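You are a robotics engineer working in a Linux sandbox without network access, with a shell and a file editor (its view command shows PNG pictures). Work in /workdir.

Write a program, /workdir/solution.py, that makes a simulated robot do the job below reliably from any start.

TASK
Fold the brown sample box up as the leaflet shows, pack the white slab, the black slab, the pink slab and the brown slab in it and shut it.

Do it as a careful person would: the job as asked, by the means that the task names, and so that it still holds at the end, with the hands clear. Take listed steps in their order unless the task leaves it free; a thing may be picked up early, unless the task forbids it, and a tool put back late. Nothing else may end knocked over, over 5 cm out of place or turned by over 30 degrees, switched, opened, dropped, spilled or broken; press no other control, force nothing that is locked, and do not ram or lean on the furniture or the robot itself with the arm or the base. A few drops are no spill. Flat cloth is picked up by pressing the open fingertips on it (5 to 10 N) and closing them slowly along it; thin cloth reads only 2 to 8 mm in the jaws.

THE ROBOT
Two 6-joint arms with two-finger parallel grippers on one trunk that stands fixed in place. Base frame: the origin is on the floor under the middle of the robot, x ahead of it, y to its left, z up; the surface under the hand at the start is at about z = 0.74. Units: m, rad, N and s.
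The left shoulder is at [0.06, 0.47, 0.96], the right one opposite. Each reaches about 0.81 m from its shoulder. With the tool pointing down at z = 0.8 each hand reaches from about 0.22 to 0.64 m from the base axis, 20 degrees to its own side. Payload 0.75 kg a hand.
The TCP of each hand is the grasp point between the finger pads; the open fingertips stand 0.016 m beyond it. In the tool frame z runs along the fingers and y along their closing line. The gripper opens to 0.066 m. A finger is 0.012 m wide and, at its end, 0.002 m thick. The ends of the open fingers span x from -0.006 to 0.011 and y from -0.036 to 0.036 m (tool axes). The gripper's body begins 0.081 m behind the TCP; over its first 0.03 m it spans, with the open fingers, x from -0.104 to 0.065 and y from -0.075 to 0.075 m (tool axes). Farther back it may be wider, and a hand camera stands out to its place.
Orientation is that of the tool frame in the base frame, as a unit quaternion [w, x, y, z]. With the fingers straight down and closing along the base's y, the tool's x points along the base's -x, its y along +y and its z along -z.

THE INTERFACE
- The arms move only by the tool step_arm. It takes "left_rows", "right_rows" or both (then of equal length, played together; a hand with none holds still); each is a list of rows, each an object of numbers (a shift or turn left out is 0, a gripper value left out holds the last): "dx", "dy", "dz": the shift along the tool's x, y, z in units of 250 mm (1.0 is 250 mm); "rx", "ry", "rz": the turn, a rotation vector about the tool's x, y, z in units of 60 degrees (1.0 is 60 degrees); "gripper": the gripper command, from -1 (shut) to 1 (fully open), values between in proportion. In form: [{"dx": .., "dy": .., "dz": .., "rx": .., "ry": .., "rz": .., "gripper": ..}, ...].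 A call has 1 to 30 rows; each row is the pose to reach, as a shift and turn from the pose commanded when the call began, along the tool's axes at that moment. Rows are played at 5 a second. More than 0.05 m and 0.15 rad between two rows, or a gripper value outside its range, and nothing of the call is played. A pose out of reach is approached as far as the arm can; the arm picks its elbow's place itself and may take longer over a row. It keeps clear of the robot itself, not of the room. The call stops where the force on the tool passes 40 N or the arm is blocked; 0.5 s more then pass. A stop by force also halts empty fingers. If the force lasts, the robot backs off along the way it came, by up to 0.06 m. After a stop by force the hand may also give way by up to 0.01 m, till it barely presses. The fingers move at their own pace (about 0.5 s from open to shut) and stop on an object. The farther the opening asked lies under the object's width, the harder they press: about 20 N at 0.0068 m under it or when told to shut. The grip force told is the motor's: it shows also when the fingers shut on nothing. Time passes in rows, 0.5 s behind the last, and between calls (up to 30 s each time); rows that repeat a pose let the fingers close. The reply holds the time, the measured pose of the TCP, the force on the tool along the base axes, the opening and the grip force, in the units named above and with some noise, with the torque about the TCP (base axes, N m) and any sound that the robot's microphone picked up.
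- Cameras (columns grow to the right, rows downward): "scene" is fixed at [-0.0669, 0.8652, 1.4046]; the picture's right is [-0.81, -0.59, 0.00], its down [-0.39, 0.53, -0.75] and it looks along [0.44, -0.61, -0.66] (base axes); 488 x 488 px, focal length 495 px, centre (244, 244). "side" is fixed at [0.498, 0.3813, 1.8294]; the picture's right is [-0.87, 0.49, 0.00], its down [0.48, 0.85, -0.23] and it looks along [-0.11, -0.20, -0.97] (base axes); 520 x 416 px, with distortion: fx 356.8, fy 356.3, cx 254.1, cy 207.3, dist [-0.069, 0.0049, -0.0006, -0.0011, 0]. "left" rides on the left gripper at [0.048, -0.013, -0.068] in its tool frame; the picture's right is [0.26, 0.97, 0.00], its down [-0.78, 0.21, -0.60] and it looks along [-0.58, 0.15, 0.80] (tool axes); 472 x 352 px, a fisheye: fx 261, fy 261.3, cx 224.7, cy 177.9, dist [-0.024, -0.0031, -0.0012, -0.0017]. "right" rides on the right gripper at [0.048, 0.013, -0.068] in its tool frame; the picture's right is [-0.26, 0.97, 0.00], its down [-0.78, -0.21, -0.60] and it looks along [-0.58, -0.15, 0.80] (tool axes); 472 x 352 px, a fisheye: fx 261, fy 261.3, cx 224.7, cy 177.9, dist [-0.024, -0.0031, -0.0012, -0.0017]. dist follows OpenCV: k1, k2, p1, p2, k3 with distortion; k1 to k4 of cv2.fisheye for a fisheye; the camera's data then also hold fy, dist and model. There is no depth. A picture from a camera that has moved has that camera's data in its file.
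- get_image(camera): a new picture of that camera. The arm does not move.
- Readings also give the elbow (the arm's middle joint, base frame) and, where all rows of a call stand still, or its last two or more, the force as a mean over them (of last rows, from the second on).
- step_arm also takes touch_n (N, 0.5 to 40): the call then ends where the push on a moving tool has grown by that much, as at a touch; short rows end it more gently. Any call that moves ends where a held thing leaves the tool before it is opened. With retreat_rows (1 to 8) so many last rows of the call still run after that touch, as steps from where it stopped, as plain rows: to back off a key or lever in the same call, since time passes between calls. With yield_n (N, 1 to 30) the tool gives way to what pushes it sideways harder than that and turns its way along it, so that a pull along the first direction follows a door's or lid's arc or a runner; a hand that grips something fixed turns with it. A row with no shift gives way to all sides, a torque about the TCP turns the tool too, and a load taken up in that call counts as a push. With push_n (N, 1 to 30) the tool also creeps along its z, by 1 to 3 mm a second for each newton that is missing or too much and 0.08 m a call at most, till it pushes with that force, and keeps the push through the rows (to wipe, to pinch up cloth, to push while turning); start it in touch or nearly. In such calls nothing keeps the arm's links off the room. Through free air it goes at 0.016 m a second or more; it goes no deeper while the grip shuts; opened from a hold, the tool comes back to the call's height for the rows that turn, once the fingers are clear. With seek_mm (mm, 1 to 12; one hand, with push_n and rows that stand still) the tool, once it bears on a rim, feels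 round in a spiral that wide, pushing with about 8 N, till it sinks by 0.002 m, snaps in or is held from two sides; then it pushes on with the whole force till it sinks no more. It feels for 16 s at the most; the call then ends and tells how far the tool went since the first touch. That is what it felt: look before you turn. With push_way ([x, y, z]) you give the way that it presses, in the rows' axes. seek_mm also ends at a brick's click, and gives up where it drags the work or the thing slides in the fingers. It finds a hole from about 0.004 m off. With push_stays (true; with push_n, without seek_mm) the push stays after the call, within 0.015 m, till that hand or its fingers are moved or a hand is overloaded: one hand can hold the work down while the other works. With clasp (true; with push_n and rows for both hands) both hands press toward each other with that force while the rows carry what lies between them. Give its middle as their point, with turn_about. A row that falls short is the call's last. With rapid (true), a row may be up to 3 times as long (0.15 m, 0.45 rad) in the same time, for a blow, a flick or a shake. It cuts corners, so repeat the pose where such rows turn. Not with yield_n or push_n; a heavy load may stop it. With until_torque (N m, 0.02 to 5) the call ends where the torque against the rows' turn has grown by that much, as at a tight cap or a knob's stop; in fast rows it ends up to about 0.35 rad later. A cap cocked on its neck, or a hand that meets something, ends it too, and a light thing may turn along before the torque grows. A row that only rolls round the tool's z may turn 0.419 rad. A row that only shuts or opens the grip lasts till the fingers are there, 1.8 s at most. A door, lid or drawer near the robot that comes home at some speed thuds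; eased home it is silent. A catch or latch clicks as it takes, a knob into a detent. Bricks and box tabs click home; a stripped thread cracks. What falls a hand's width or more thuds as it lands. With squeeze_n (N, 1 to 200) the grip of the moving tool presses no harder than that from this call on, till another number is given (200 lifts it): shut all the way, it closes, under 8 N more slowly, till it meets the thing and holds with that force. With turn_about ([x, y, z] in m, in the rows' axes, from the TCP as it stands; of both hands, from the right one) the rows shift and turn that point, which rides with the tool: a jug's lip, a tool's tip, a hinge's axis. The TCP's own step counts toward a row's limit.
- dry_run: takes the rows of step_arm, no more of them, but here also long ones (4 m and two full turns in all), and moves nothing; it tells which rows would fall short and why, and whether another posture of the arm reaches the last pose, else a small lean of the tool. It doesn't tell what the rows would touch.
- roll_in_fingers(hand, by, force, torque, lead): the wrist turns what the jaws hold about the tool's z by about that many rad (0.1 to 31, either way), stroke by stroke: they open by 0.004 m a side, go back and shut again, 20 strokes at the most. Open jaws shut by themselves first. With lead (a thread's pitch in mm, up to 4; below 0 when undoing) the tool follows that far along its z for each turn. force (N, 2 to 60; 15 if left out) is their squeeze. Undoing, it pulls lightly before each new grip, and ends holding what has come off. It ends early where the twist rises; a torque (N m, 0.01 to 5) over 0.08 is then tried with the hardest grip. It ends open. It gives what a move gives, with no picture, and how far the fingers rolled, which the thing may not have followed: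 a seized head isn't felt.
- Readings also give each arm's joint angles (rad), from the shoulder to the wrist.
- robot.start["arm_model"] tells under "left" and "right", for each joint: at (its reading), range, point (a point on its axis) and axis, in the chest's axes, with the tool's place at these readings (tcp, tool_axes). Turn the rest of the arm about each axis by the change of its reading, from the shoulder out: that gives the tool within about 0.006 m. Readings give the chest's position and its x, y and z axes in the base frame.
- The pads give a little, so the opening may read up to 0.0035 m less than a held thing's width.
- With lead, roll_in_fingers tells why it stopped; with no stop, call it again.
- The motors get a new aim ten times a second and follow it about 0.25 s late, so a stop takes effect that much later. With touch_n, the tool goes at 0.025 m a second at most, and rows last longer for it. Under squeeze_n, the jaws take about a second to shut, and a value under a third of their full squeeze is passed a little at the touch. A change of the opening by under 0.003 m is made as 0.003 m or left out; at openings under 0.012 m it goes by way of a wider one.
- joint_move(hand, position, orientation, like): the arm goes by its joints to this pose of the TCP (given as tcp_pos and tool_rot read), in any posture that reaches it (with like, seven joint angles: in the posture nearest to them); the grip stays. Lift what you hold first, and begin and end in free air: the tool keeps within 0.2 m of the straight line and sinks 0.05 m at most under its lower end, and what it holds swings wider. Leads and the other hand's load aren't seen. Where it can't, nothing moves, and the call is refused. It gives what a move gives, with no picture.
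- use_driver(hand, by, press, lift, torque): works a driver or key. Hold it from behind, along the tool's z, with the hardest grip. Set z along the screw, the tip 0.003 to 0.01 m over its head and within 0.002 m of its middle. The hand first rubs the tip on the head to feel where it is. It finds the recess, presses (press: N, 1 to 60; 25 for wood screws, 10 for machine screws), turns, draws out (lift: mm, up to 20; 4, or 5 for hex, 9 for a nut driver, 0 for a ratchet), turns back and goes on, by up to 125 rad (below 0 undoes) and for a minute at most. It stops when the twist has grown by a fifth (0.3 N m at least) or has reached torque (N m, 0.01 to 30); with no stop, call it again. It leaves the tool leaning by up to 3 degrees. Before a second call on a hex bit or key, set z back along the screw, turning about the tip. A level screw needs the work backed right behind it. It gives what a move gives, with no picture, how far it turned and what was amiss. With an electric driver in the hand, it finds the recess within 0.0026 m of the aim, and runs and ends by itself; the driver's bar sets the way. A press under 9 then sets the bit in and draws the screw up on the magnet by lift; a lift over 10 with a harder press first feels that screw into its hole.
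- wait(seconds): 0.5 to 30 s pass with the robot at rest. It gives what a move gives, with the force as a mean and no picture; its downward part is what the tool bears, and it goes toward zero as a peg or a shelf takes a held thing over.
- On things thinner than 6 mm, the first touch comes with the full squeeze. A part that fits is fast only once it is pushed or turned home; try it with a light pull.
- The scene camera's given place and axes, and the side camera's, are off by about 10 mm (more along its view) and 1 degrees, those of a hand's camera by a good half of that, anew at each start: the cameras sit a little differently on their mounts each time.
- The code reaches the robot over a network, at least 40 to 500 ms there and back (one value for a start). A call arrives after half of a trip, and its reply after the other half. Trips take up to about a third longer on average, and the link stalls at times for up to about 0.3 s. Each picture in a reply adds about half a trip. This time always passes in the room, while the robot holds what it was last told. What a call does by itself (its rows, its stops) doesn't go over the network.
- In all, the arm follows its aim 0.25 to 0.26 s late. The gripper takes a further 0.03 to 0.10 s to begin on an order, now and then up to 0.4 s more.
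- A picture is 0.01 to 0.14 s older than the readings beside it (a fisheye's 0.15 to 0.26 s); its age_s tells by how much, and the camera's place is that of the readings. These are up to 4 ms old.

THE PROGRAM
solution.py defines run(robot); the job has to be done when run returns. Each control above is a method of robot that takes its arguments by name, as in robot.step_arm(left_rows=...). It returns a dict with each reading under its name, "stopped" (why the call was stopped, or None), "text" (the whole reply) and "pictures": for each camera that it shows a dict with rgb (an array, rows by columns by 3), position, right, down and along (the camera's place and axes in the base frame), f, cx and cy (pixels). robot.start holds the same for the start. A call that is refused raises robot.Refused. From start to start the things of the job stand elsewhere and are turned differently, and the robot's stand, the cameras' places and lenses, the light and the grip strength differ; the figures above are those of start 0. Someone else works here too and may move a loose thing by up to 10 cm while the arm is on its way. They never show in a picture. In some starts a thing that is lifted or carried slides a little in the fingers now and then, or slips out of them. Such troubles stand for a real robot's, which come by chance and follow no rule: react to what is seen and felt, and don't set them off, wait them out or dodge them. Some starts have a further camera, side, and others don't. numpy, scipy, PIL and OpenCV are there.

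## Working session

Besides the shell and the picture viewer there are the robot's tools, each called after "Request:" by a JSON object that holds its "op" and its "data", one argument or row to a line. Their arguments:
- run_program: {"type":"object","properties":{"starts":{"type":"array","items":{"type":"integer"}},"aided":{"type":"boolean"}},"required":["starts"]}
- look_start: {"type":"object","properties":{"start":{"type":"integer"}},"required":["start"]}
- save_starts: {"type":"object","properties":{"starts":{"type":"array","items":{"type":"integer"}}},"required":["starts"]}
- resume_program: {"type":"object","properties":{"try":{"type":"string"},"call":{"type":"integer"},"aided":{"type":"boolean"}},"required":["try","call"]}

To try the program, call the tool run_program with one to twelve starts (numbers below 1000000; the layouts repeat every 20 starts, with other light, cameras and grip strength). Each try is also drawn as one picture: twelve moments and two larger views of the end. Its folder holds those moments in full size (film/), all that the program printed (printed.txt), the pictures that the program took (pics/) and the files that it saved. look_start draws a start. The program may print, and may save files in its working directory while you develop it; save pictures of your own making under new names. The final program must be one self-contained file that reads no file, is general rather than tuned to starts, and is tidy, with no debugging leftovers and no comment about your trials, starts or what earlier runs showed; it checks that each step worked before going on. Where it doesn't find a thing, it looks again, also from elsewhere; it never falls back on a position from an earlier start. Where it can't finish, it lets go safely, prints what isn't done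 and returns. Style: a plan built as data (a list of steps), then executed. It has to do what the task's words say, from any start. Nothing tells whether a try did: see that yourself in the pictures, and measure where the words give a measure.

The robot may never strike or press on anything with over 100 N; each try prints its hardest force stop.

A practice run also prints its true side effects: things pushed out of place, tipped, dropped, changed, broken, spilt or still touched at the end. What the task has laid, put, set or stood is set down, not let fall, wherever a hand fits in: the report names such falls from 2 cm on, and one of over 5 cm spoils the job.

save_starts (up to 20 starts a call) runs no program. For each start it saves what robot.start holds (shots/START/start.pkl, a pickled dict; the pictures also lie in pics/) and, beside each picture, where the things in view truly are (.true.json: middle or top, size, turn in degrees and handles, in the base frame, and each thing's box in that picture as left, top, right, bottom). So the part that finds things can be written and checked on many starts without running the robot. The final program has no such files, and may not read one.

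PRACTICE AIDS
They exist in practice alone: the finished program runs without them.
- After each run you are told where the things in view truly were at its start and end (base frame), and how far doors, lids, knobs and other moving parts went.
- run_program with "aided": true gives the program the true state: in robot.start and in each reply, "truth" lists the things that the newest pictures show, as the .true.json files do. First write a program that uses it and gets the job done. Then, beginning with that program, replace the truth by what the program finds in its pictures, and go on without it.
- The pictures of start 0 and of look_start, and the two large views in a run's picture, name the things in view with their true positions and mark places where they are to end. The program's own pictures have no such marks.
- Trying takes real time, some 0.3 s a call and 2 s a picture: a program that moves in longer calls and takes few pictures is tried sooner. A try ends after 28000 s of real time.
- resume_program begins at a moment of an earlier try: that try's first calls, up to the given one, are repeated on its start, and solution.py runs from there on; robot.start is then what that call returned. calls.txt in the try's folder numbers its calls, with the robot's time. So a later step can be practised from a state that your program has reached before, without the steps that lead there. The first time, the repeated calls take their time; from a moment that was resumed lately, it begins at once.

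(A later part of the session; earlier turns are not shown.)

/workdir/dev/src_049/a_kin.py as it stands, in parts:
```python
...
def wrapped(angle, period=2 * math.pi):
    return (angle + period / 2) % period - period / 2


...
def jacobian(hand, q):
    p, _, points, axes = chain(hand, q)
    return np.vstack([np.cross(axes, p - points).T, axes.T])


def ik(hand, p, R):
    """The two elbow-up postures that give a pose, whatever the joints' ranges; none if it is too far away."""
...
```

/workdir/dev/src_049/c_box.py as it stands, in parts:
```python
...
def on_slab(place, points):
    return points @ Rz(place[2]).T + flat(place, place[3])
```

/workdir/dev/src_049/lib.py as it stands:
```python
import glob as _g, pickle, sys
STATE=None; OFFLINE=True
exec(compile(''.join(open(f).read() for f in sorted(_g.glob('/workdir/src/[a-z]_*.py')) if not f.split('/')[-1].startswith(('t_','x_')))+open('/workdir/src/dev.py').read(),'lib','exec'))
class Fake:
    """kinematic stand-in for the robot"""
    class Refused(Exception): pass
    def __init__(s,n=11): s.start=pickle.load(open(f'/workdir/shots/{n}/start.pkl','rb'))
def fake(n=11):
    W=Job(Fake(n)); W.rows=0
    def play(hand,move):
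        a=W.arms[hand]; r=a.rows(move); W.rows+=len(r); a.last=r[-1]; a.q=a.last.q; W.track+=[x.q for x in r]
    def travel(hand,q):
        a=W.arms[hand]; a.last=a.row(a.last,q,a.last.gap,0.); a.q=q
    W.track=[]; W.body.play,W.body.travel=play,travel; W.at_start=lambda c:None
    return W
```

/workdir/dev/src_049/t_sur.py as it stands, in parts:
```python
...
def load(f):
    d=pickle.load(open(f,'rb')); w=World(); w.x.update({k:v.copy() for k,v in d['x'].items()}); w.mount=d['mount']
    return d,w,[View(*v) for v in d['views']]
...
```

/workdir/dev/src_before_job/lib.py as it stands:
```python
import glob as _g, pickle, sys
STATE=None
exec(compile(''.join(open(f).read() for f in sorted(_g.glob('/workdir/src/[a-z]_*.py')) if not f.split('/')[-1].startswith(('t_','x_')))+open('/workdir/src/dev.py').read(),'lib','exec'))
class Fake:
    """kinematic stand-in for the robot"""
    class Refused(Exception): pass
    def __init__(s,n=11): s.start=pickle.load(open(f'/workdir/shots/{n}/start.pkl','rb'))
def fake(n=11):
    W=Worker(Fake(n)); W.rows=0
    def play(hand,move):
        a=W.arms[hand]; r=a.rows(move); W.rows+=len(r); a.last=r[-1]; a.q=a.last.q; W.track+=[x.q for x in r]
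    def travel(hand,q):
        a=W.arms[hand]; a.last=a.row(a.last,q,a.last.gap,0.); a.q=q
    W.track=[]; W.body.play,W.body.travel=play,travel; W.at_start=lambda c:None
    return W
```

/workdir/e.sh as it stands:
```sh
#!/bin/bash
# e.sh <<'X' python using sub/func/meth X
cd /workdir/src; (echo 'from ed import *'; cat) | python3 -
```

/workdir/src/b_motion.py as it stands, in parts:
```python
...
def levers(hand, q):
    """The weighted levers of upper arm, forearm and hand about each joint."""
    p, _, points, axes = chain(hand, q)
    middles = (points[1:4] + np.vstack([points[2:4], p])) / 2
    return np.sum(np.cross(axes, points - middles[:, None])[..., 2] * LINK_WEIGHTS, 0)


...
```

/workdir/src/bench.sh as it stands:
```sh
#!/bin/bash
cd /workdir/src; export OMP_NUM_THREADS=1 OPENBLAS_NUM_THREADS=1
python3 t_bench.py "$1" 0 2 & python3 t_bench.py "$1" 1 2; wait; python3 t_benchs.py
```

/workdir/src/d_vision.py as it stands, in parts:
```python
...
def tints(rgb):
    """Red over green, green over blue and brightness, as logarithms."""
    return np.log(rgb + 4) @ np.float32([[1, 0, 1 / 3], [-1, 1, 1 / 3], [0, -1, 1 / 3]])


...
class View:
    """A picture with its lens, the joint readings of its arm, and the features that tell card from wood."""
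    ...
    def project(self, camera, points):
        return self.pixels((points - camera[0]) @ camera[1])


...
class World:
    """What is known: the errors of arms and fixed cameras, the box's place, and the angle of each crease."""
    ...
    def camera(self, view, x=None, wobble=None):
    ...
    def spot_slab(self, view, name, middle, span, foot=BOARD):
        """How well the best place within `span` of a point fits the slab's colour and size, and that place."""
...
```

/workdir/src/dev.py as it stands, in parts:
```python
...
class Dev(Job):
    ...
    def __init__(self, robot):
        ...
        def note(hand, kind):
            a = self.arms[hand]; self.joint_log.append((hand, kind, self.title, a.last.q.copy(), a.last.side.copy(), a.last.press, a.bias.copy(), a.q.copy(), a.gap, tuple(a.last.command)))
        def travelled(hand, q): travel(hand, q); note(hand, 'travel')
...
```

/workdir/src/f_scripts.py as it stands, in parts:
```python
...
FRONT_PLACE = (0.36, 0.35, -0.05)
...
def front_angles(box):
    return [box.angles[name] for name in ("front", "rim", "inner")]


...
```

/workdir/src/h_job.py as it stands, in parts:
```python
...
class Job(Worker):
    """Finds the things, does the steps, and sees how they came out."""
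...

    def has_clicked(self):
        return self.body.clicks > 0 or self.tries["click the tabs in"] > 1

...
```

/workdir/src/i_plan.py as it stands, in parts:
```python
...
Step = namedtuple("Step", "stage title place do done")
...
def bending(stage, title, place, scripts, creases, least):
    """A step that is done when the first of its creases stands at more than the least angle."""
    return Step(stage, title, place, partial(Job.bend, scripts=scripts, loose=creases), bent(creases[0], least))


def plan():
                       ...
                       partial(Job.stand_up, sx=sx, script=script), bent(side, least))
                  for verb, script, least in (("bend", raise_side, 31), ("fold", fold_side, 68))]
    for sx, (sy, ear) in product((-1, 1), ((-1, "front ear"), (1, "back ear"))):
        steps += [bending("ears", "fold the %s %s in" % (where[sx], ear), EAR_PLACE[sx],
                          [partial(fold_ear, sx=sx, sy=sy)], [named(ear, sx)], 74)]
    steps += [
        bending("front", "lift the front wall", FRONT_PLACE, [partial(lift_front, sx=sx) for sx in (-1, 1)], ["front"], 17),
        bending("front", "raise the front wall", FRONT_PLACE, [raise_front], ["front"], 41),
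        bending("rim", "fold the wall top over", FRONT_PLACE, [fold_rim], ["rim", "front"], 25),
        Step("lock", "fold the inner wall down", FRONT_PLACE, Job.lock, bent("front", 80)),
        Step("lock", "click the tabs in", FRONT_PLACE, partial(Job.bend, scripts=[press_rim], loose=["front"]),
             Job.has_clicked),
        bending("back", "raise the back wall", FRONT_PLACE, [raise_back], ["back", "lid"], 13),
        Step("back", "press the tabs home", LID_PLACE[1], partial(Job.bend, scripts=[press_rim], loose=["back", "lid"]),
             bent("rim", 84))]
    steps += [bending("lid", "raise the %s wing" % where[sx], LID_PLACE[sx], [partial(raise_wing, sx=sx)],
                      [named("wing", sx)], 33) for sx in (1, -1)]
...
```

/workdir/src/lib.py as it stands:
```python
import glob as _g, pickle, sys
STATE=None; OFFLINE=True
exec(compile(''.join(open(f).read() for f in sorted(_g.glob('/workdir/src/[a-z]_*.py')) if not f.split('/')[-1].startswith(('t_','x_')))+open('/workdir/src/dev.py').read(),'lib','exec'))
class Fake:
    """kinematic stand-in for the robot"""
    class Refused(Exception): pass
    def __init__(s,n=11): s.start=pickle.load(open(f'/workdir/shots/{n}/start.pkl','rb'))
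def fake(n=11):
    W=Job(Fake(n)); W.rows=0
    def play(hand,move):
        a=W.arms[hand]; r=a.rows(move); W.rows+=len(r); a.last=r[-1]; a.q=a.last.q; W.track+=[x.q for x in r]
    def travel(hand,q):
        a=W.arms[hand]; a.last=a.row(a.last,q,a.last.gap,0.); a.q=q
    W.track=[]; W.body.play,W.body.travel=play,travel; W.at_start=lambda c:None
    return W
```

```bash
cd /workdir; ./e.sh <<'E'
sub('dev.py','a.gap, tuple(a.last.command)))',"a.gap, tuple(a.last.command), np.r_[self.body.reply[hand + '_wrist_force'], self.body.reply[hand + '_torque']]))")
sub('i_plan.py','''bending("rim", "fold the wall top over", FRONT_PLACE, [fold_rim], ["rim", "front"], 25),''','''Step("rim", "fold the wall top over", FRONT_PLACE, partial(Job.bend, scripts=[fold_rim], loose=["rim", "front"]),
             Job.is_curled),''')
sub('h_job.py','''    def has_clicked''','''    def is_curled(self):
        return sum(front_angles(self.world.box)[1:]) > 20

    def has_clicked''')
E
cd src; ./mk.sh "TRIES=2; FROM='lid'" 062_start7 527
```

```text
062_start7 call 527
```

Request:
{"op": "resume_program", "data": {
  "try": "062_start7",
  "call": 527,
  "aided": true
}}

```text
start 7: the program ran to its end; ended at 1443 s after 280 calls; force stops 0; side effects: none; picture: runs/063_start7/film.png
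truly, at the start (base frame, m): brown sample box middle [0.316, 0.169, 0.741], turned 10.0 degrees; white slab middle [0.497, -0.215, 0.759], turned 113.0 degrees; brown sample box inside top [0.315, 0.171, 0.743], turned 10.0 degrees; black slab middle [0.465, -0.132, 0.759], turned 108.0 degrees; pink slab middle [0.399, -0.253, 0.759], turned 110.0 degrees; brown slab middle [0.367, -0.17, 0.759], turned 115.0 degrees; brown sample box right side middle [0.431, 0.19, 0.741], turned to 0.0 degrees (shut 90.0, open 0.0); brown sample box right front ear middle [0.453, 0.069, 0.741], turned to -0.0 degrees (shut 90.0, open 0.0); brown sample box front wall middle [0.338, 0.049, 0.741], turned to -0.0 degrees (shut 90.0, open 0.0); brown sample box wall top middle [0.343, 0.02, 0.741], turned to -0.0 degrees (shut 90.0, open 0.0); brown sample box right back ear middle [0.409, 0.31, 0.741], turned to 0.0 degrees (shut 90.0, open 0.0); brown sample box back wall middle [0.294, 0.289, 0.741], turned to -0.0 degrees (shut 90.0, open 0.0); brown sample box inner wall middle [0.348, -0.008, 0.741], turned to 0.0 degrees (shut 90.0, open 0.0); brown sample box left side middle [0.201, 0.148, 0.741], turned to 0.0 degrees (shut 90.0, open 0.0); brown sample box left front ear middle [0.223, 0.027, 0.741], turned to -0.0 degrees (shut 90.0, open 0.0); brown sample box left back ear middle [0.179, 0.268, 0.741], turned to 0.0 degrees (shut 90.0, open 0.0)
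truly, at the end (base frame, m): brown sample box middle [0.373, 0.246, 0.741], turned 0.0 degrees; white slab middle [0.408, 0.291, 0.753], turned 1.0 degrees; brown sample box inside top [0.373, 0.248, 0.743], turned 0.0 degrees; black slab middle [0.337, 0.293, 0.753], turned -1.0 degrees; pink slab middle [0.409, 0.212, 0.753], turned 0.0 degrees; brown slab middle [0.336, 0.213, 0.753], turned 0.0 degrees; brown sample box left side middle [0.282, 0.246, 0.767], turned to 89.3 degrees (shut 90.0, open 0.0); brown sample box left front ear middle [0.311, 0.152, 0.767], turned to 89.6 degrees (shut 90.0, open 0.0); brown sample box wall top middle [0.374, 0.153, 0.793], turned to 90.0 degrees (shut 90.0, open 0.0); brown sample box inner wall middle [0.374, 0.156, 0.767], turned to 89.2 degrees (shut 90.0, open 0.0); brown sample box front wall middle [0.374, 0.149, 0.767], turned to 89.4 degrees (shut 90.0, open 0.0); brown sample box left back ear middle [0.309, 0.343, 0.767], turned to 82.4 degrees (shut 90.0, open 0.0); brown sample box right front ear middle [0.437, 0.153, 0.767], turned to 89.6 degrees (shut 90.0, open 0.0); brown sample box back wall middle [0.373, 0.367, 0.75], turned to 20.5 degrees (shut 90.0, open 0.0); brown sample box right side middle [0.465, 0.247, 0.767], turned to 89.1 degrees (shut 90.0, open 0.0); brown sample box right back ear middle [0.437, 0.344, 0.767], turned to 81.1 degrees (shut 90.0, open 0.0)
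truly, parts that move: brown sample box right side turns from 90 (shut) to 0 (open) degrees: 0 at the start, 0 to 90.1 on the way, 89.1 at the end; brown sample box right front ear turns from 90 (shut) to 0 (open) degrees: -0 at the start, -0 to 103.2 on the way, 89.6 at the end; brown sample box front wall turns from 90 (shut) to 0 (open) degrees: -0 at the start, -0 to 92.1 on the way, 89.4 at the end; brown sample box wall top turns from 90 (shut) to 0 (open) degrees: -0 at the start, -0 to 97.5 on the way, 90 at the end; brown sample box right back ear turns from 90 (shut) to 0 (open) degrees: 0 at the start, 0 to 88.9 on the way, 81.1 at the end; brown sample box back wall turns from 90 (shut) to 0 (open) degrees: -0 at the start, -2.4 to 81.7 on the way, 20.5 at the end; brown sample box inner wall turns from 90 (shut) to 0 (open) degrees: 0 at the start, 0 to 105.5 on the way, 89.2 at the end; brown sample box left side turns from 90 (shut) to 0 (open) degrees: 0 at the start, 0 to 90.1 on the way, 89.3 at the end
STOPPED the brown slab is not to be seen
807 calls 476 s
```

```bash
cd /workdir; cut -c1-170 runs/063_start7/log.txt | grep -v 'standoff.*True'
```

```text
== fold the near wing in (mark 527, 0 s)
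  . e[-1  1 -1] F[-2  2 -7] g34.0 | box 418,228 y-2 
  STOP@535 stopped in row 5 (left hand): the held thing left the tool; the commanded pose is now the measured one
  . e[ 4 -1  4] F[-6  3  1] g4.2/4 | box 426,224 y-2 t3 W-=64 
  . e[5 0 5] F[-11  -1   2] g5.3/8 | box 425,231 y-4 t19 L=-0 W-=71 
  . e[6 0 2] F[-14   0   9] g1.9/33 | box 421,233 y-2 t19 W-=142 
  . e[6 1 0] F[14  0  2] g12.6 | box 421,233 y-2 t19 W-=156 
  . e[4 0 0] F[12  0 -2] g18.9 | box 421,233 y-2 t19 W-=160 
  . e[2 0 1] F[11 -2 -2] g27.9 | box 421,233 y-2 t19 W-=165 
  . e[2 0 3] F[-11  -1  19] g28.3 | box 421,233 y-2 t19 W-=172 
  . e[4 0 3] F[12 -1 -7] g27.9 | box 415,224 y-6 t7 W-=97 
  . e[4 0 3] F[12 -1 -1] g1.9/32 | box 421,229 y-2 t7 B=17 W-=91 
  . e[3 0 3] F[-11   4   1] g1.9/33 | box 425,228 y-1 t2 B=22 L=10 
  . e[5 0 3] F[12 -5 -4] g1.9/33 | box 391,230 y0 t1 
  . e[4 0 1] F[-1  2 -9] g29.8 | box 390,230 y0 L=3 
  survey#2 q0.93 W-91 d[1 0 0]  | box 390,230 y0 
== fold the far wing in (mark 557, 68 s)
  . e[-1  0  0] F[ 4 -1  5] g34.9 | box 390,230 y0 
  . e[ 0  0 -1] F[17 -3 -3] g1.9/33 | box 386,226 y-1 t3 B=18 W+=73 
  . e[ 0 -1  2] F[14 -1 -4] g1.9/33 | box 386,235 y0 t20 L=-1 W+=89 
  . e[ 1  1 -1] F[ 5 -1  7] g1.9/32 | box 385,237 y-1 t18 W+=144 
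  . e[ 0  1 -1] F[-5 -1  4] g11.8 | box 384,236 y0 t18 W+=155 
  . e[-1  1  0] F[-2  0 -1] g18.7 | box 383,236 y0 t18 W+=158 
  . e[ 0  0 -2] F[-8  2  9] g28.6 | box 383,235 y0 t18 W+=172 
  . e[2 1 2] F[-2  2 26] g27.3 | box 383,235 y0 t18 
  . e[-1  0 -2] F[-14   0   2] g28.1 | box 387,228 y3 t8 W+=98 
  . e[1 0 1] F[-14  -1   3] g1.9/33 | box 387,232 y0 t7 W+=92 
  . e[ 0  0 -1] F[-14   4   1] g1.9/33 | box 387,227 y0 t1 B=23 L=9 
  . e[ 0 -2  0] F[14 -4 -5] g1.9/32 | box 374,246 y0 t1 
  . e[1 0 0] F[-3  1 -9] g29.8 | box 373,246 y0 L=3 
  survey#4 q0.91 W+94 d[1 0 0]  | box 373,246 y0 
== find the slabs (mark 583, 127 s)
   white est [ 500.8 -213.8  112.9  749. ] true [ 497. -215.  759.] y113 t0
   black est [ 471.6 -127.8  109.6  748.9] true [ 465. -132.  759.] y108 t0
   pink est [ 401.4 -252.5  110.2  749.1] true [ 399. -253.  759.] y110 t0
   brown est [ 368.8 -167.6  115.5  749. ] true [ 367. -170.  759.] y115 t0
== fetch the white slab (mark 603, 157 s)
  survey#6 q0.85  d[1 0 0] W++7 | box 373,246 y0 
  see#7 right white est [ 499.3 -212.5  113.2  755.1] true [ 497. -215.  759.] y113 t0 | box 373,246 y0 
  see#8 right white est [287.7  75.5   0.2 748. ] true [287.  72. 750.] y0 t0 | box 373,246 y0 
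== pack the white slab (mark 626, 196 s)
  survey#9 q0.88  d[ 1  1 -1] W++8 | box 373,246 y0 
  see#10 left white est [288.5  71.5  -0.7 740.6] true [287.  72. 750.] y0 t0 | box 373,246 y0 
  see#11 left white est [409.  290.3   0.4 742.8] true [408. 291. 753.] y1 t0 | box 373,246 y0 
== fetch the black slab (mark 647, 232 s)
  survey#12 q0.88  d[1 0 0] W++7 | box 373,246 y0 
  see#13 right black est [ 467.4 -129.   108.5  754. ] true [ 465. -132.  759.] y108 t0 | box 373,246 y0 
  see#14 right black est [285.   75.7   0.2 745.9] true [285.  73. 750.] y0 t0 | box 373,246 y0 
== pack the black slab (mark 673, 272 s)
  survey#15 q0.87  d[ 0  0 -1] W++7 | box 373,246 y0 
  see#16 left black est [286.   69.7  -0.1 734.7] true [285.  73. 750.] y0 t0 | box 373,246 y0 
  see#17 left black est [339.  291.6  -0.3 740. ] true [337. 293. 753.] y-1 t0 | box 373,246 y0 
== fetch the pink slab (mark 694, 309 s)
  survey#18 q0.86  d[ 1  0 -1] BE+-4 W++7 | box 373,246 y0 
  see#19 right pink est [ 401.4 -251.8  110.5  754. ] true [ 399. -253.  759.] y110 t0 | box 373,246 y0 
  see#20 right pink est [285.6  76.2  -0.1 747. ] true [285.  74. 750.] y0 t0 | box 373,246 y0 
== pack the pink slab (mark 717, 345 s)
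  survey#21 q0.88  d[ 1  0 -1] BE+-4 W++7 | box 373,246 y0 
  see#22 left pink est [286.4  71.4  -0.9 739.3] true [285.  74. 750.] y0 t0 | box 373,246 y0 
  see#23 left pink est [411.1 210.8  -0.5 743.8] true [409. 212. 753.] y0 t0 | box 373,246 y0 
== fetch the brown slab (mark 738, 380 s)
  survey#24 q0.88  d[1 0 0] W++7 | box 373,246 y0 
  see#25 right brown est [ 368.4 -167.9  115.4  751.5] true [ 367. -170.  759.] y115 t0 | box 373,246 y0 
  see#26 right brown est [285.7  77.5   0.5 746. ] true [286.  75. 750.] y0 t0 | box 373,246 y0 
== pack the brown slab (mark 761, 417 s)
  survey#27 q0.87  d[1 1 0] W++7 | box 373,246 y0 
  see#28 left brown est [287.3  73.   -0.3 737.3] true [286.  75. 750.] y0 t0 | box 373,246 y0 
  see#29 left brown est [338.7 208.8  -0.1 743. ] true [336. 213. 753.] y0 t0 | box 373,246 y0 
  seek#30 brown est [338.7 208.8  -0.1 743. ] true [336. 213. 753.] y0 t0 | box 373,246 y0 
end | box 373,246 y0 
```

```bash
cd /workdir/src; cat > t_cmd.py <<'E'
from lib import *
import glob
L=[r for f in sys.argv[1:] for r in pickle.load(open(glob.glob('/workdir/runs/*%s*/joints.pkl'%f)[-1],'rb'))]
A=[];B=[];S=[];T=[]
for hand,kind,title,aim,side,press,bias,q,gap,cmd,w in L:
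    qc=min(ik(hand,*cmd),key=lambda x:np.sum(wrapped(x-q)**2)); d=wrapped(qc-q); lev=levers(hand,q)
    A.append(d); B.append(jacobian(hand,q).T@w); S.append(lev); T.append((hand,title,q))
A,B,S=map(np.array,(A,B,S)); ok=np.array(['near wing' not in t[1] and abs(t[2][4])>.3 for t in T])
np.set_printoptions(precision=4)
R=np.zeros_like(A)
for j in range(6):
    X=np.c_[np.ones(len(A)),S[:,j],B[:,j]]; c=np.linalg.lstsq(X[ok],A[ok,j],rcond=None)[0]; R[:,j]=A[:,j]-X@c
    print(j,'const,lever',c[:2],'K',-1/c[2],'rms',R[ok,j].std()*1000,'raw',A[ok,j].std()*1000)
for t,r in list(zip(T,R))[:30]: print(t[1][:20],(jacobian(t[0],t[2])@r*1000).round())
E
python3 t_cmd.py 063_start7; python3 - <<'E'
import pickle,cv2,numpy as np
d=pickle.load(open('/workdir/runs/063_start7/views_029.pkl','rb')); e=pickle.load(open('/workdir/runs/063_start7/views_030.pkl','rb'))
cv2.imwrite('/workdir/pics/tmp.png',np.hstack([v[1]['rgb'] for v in d['views']+e['views']])[...,::-1])
E
```

```text
0 const,lever [0.0002 0.    ] K 330.69981844079587 rms 2.5904103171190087 raw 2.79232208844062
1 const,lever [-0.0281  0.0128] K 352.3337473680239 rms 16.06411833839793 raw 17.6891803366033
2 const,lever [ 0.0039 -0.0181] K 521.1065179430523 rms 3.8131595517315855 raw 8.564089929365712
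3 const,lever [-0.0007 -0.12  ] K 11148.944501572108 rms 2.8549301598999386 raw 3.098517616058845
4 const,lever [-0.0005 -0.0379] K -1769.2061594858048 rms 4.678712993640744 raw 4.9007222297017545
5 const,lever [-0.0006  0.    ] K 19.31300433747738 rms 5.371254105362155 raw 5.9034166255431995
fold the near wing i [ 0. -1.  0.  0. -1. -8.]
fold the near wing i [-1.  1. -5. 10. 16.  2.]
fold the near wing i [-0.  1. -3. -1.  3.  2.]
fold the near wing i [ 2. -1.  0. -6. -3. -3.]
fold the near wing i [ 2. -1.  0. -3. -6.  0.]
fold the near wing i [ 2. -1.  0. -3. -6.  0.]
fold the near wing i [-4.  2. -9. 13. 34.  1.]
fold the near wing i [ -7.   1. -10.   1.  40.   9.]
fold the near wing i [-6.  1. -8.  3. 29.  0.]
fold the near wing i [  4.   1.   1.   3. -31.   3.]
fold the near wing i [  3.   1.   2.  -1. -19.   2.]
fold the near wing i [ 0.  1. -0.  4. -2. -3.]
fold the near wing i [ -6.   2. -11.   4.  29.   5.]
fold the near wing i [-0.  2.  1.  3. -4.  6.]
fold the near wing i [  2.   2.   3.   2. -10.   6.]
fold the near wing i [-4.  2. -9. 14. 32. -1.]
fold the near wing i [-2. -2. -1. -0.  3. -1.]
fold the near wing i [-1. -0. -0.  2.  8.  3.]
fold the near wing i [-1.  0. -0.  3. 10.  2.]
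fold the near wing i [ 1.  0.  1. -7.  1.  7.]
fold the near wing i [ 2. -0.  0. -3.  2. -1.]
fold the near wing i [ 0. -1. -8. 12. 23.  3.]
fold the near wing i [ 0. -1. -7. 11. 22. -2.]
fold the near wing i [ 0. -1. -8.  7. 16.  7.]
fold the near wing i [ 0. -0. -6.  4. 15. -1.]
fold the far wing in [-1.  4. -6.  5. 15.  3.]
fold the far wing in [-1.  0. -2.  2.  6.  6.]
fold the far wing in [-0.  1. -2. -2.  4.  3.]
fold the far wing in [  4.  -4.  13.  -7. -32.  -3.]
fold the far wing in [  5.   1.   9. -11. -26.   0.]
```

View /workdir/pics/tmp.png

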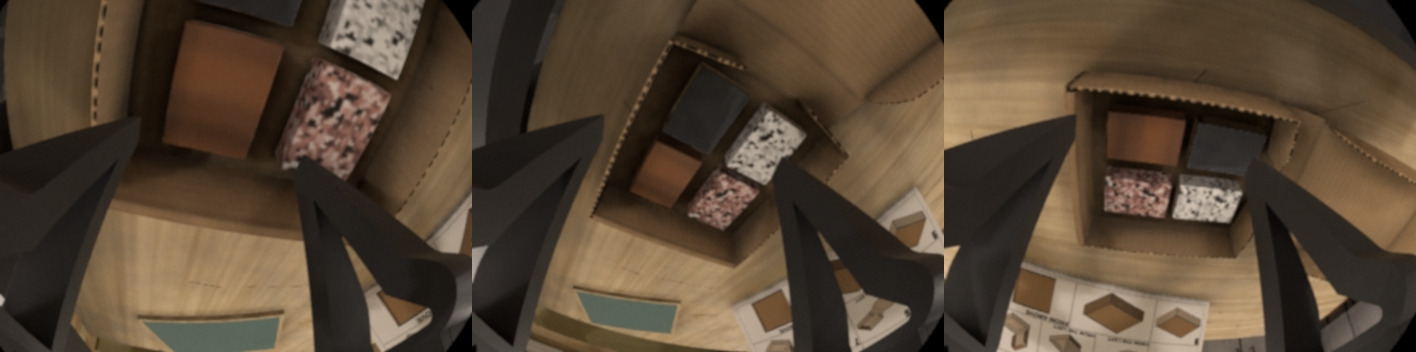

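```bash
cd /workdir/src; cat >> t_cmd.py <<'E'
print()
for i in list(range(25,len(A),9))[:22]: print(T[i][0],T[i][1][:14],L[i][1],(A[i]*1000).round().astype(int),B[i].round(1),L[i][4].round().astype(int))
E
python3 t_cmd.py 063_start7 | tail -23; cat > t_see.py <<'E'
from lib import *
d=pickle.load(open('/workdir/runs/063_start7/views_029.pkl','rb')); e=pickle.load(open('/workdir/runs/063_start7/views_030.pkl','rb'))
W=World(); W.x.update(d['x']); W.mount=d['mount']
np.set_printoptions(precision=2)
for v in [View(*v) for v in d['views']+e['views']]:
    print(v.wood,W.spot_slab(v,'brown',d['old'],.12,.743))
    for p in [(0,0,.02),(-.033,0,.02),(.033,0,.02),(0,-.043,.02),(0,.043,.02)]:
        u,w=v.project(W.camera(v),on_slab(W.x['brown'],np.array([p])))[0].astype(int); print('  ',p,tints(v.rgb[w-2:w+3,u-2:u+3].mean((0,1)))-v.wood)
E
python3 t_see.py
```

```text
left fold the far w travel [  3  -5 -14   7   3   3] [ 1.4  1.6  5.3 -0.6  3.3 -0. ] [ 1  1 -1  1  1  1]
left fold the far w in [-2 25  6 -3 -1  4] [ 0.6 -9.9 -4.5  0.  -0.3 -0. ] [ 0  1  0 -1 -1  1]
left fold the far w travel [ -4  -1 -11   0  -6 -10] [0.3 1.2 4.7 0.3 2.4 0. ] [-1  1 -1 -1 -1 -1]
right find the slabs free [ -3  -4 -13   0   3   1] [ 0.4  0.9  4.2  0.2  2.7 -0. ] [-1  1 -1  0  1  1]
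right fetch the whit travel [ -7 -32 -13   7   3  -7] [ 0.5  2.1  1.2  0.2 -0.8 -0. ] [-1 -1 -1  1  1 -1]
left fetch the whit free [  2 -32   5  -3   1   0] [-0.  -0.2 -4.1 -0.2 -2.8  0. ] [ 1 -1  1 -1  1 -1]
right pack the white travel [ -3 -32   3   1   2  -7] [ 0.3  0.2 -3.9  0.1 -3.   0. ] [-1 -1  1 -1  1 -1]
left pack the white free [-1 -5  3 -4 -4 -1] [ 0.5 -1.7 -1.7  0.1 -0.4 -0. ] [-1  1  1  1 -1 -1]
left fetch the blac travel [ -1 -32   6  -4   2  -4] [-0.  -0.5 -4.3  0.1 -2.8  0. ] [-1 -1  1  1  1 -1]
right fetch the blac free [  3  -5 -14   1   2  -5] [ 0.   2.7  5.5 -0.2  4.7  0. ] [ 1  1 -1  1  1 -1]
right fetch the blac free [  1 -50   5  -3  -3   6] [ 0.2  0.2 -4.6  0.2 -4.3  0. ] [-1 -1  1  0  1 -1]
left pack the black travel [-3 -6  7 -1 -9 -6] [ 0.2 -2.8 -2.9  0.2 -0.7  0. ] [-1  1  1  1 -1 -1]
right fetch the pink free [ -1 -30  -4   2   4  -2] [ 0.5  0.8 -2.2  0.2 -2.2  0. ] [-1 -1  1 -1  1 -1]
right fetch the pink travel [ -2   0 -17   3   1  -1] [0.4 0.8 4.1 0.  2.9 0. ] [-1  1 -1  1 -1 -1]
right pack the pink  free [ -3 -31  -1  -1   6  -6] [ 0.  -0.  -0.6  0.1 -0.2 -0. ] [-1 -1  1 -1  1 -1]
left pack the pink  free [-2 -3  3 -4 -4  2] [-0.3 -2.7 -2.6 -0.  -0.6  0. ] [-1  1  1  1 -1  1]
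left fetch the brow free [  1 -24   1  -1   0  -5] [-0.2  0.1 -3.4 -0.  -2.1  0. ] [ 1 -1  1  1  1 -1]
right fetch the brow free [ 1 -2 -3  5 -1 -2] [ 0.1 -1.7 -1.1 -0.   0.2 -0. ] [ 1  1  1  1 -1 -1]
left pack the brown free [ -2 -23   1   1  -2   7] [ 0.2 -0.4 -3.8  0.  -2.  -0.1] [-1 -1  1  1 -1  1]
left pack the brown free [  0 -48 -12  -1  -3   0] [ 0.2  3.8  2.9 -0.   0.3 -0.1] [-1 -1 -1  1  1  1]
left pack the brown free [ -6  -2 -10   3  -3 -13] [-0.1  0.9  4.2  0.1  2.   0.1] [-1  1 -1  1  1 -1]
left pack the brown travel [  3 -29   4  -2  -5   5] [-0.1 -0.1 -3.8 -0.1 -2.1 -0. ] [ 1 -1  1  1 -1  1]
[0.21 0.32 4.54] (np.float64(0.21269649507648286), array([0.33, 0.21, 0.  , 0.74]))
   (0, 0, 0.02) [ 0.23  0.09 -0.43]
   (-0.033, 0, 0.02) [ 0.17  0.27 -1.46]
   (0.033, 0, 0.02) [ 0.15  0.16 -1.3 ]
   (0, -0.043, 0.02) [ 0.08  0.05 -0.87]
   (0, 0.043, 0.02) [ 0.13  0.2  -1.66]
[0.21 0.33 4.53] (np.float64(0.24618307046378818), array([0.33, 0.22, 0.  , 0.74]))
   (0, 0, 0.02) [ 0.23  0.07 -0.37]
   (-0.033, 0, 0.02) [ 0.21  0.26 -1.76]
   (0.033, 0, 0.02) [ 0.2   0.16 -1.61]
   (0, -0.043, 0.02) [ 0.09  0.06 -0.82]
   (0, 0.043, 0.02) [ 0.28  0.17 -1.57]
[0.21 0.32 4.62] (np.float64(0.18733894719895106), array([0.33, 0.21, 0.  , 0.74]))
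   (0, 0, 0.02) [ 0.22  0.07 -0.44]
   (-0.033, 0, 0.02) [ 0.26  0.18 -1.98]
   (0.033, 0, 0.02) [ 0.12 -0.14 -0.88]
   (0, -0.043, 0.02) [ 0.05  0.03 -0.86]
   (0, 0.043, 0.02) [ 0.23  0.17 -2.  ]
```

```bash
cd /workdir; wc -l src/*.py
```

```text
   138 src/a_kin.py
    12 src/b.py
   248 src/b_motion.py
   160 src/c_box.py
   330 src/d_vision.py
   124 src/dev.py
     9 src/ed.py
   360 src/f_scripts.py
   117 src/g_work.py
   270 src/h_job.py
    81 src/i_plan.py
    15 src/lib.py
    25 src/t_all.py
    16 src/t_bench.py
     7 src/t_benchs.py
    27 src/t_bundle.py
    45 src/t_bundle2.py
    42 src/t_cal.py
    16 src/t_cmd.py
    12 src/t_col.py
     9 src/t_dry.py
     6 src/t_first.py
    18 src/t_job.py
    24 src/t_joint.py
    12 src/t_joint2.py
    10 src/t_joint3.py
     8 src/t_jump.py
    17 src/t_over.py
     5 src/t_p2.py
    20 src/t_pick.py
    15 src/t_place.py
    12 src/t_place2.py
     8 src/t_see.py
    11 src/t_shut.py
    18 src/t_slab.py
    18 src/t_stand.py
    25 src/t_sur.py
     1 src/x_exp.py
    50 src/x_run.py
    12 src/x_seq.py
  2353 total
```

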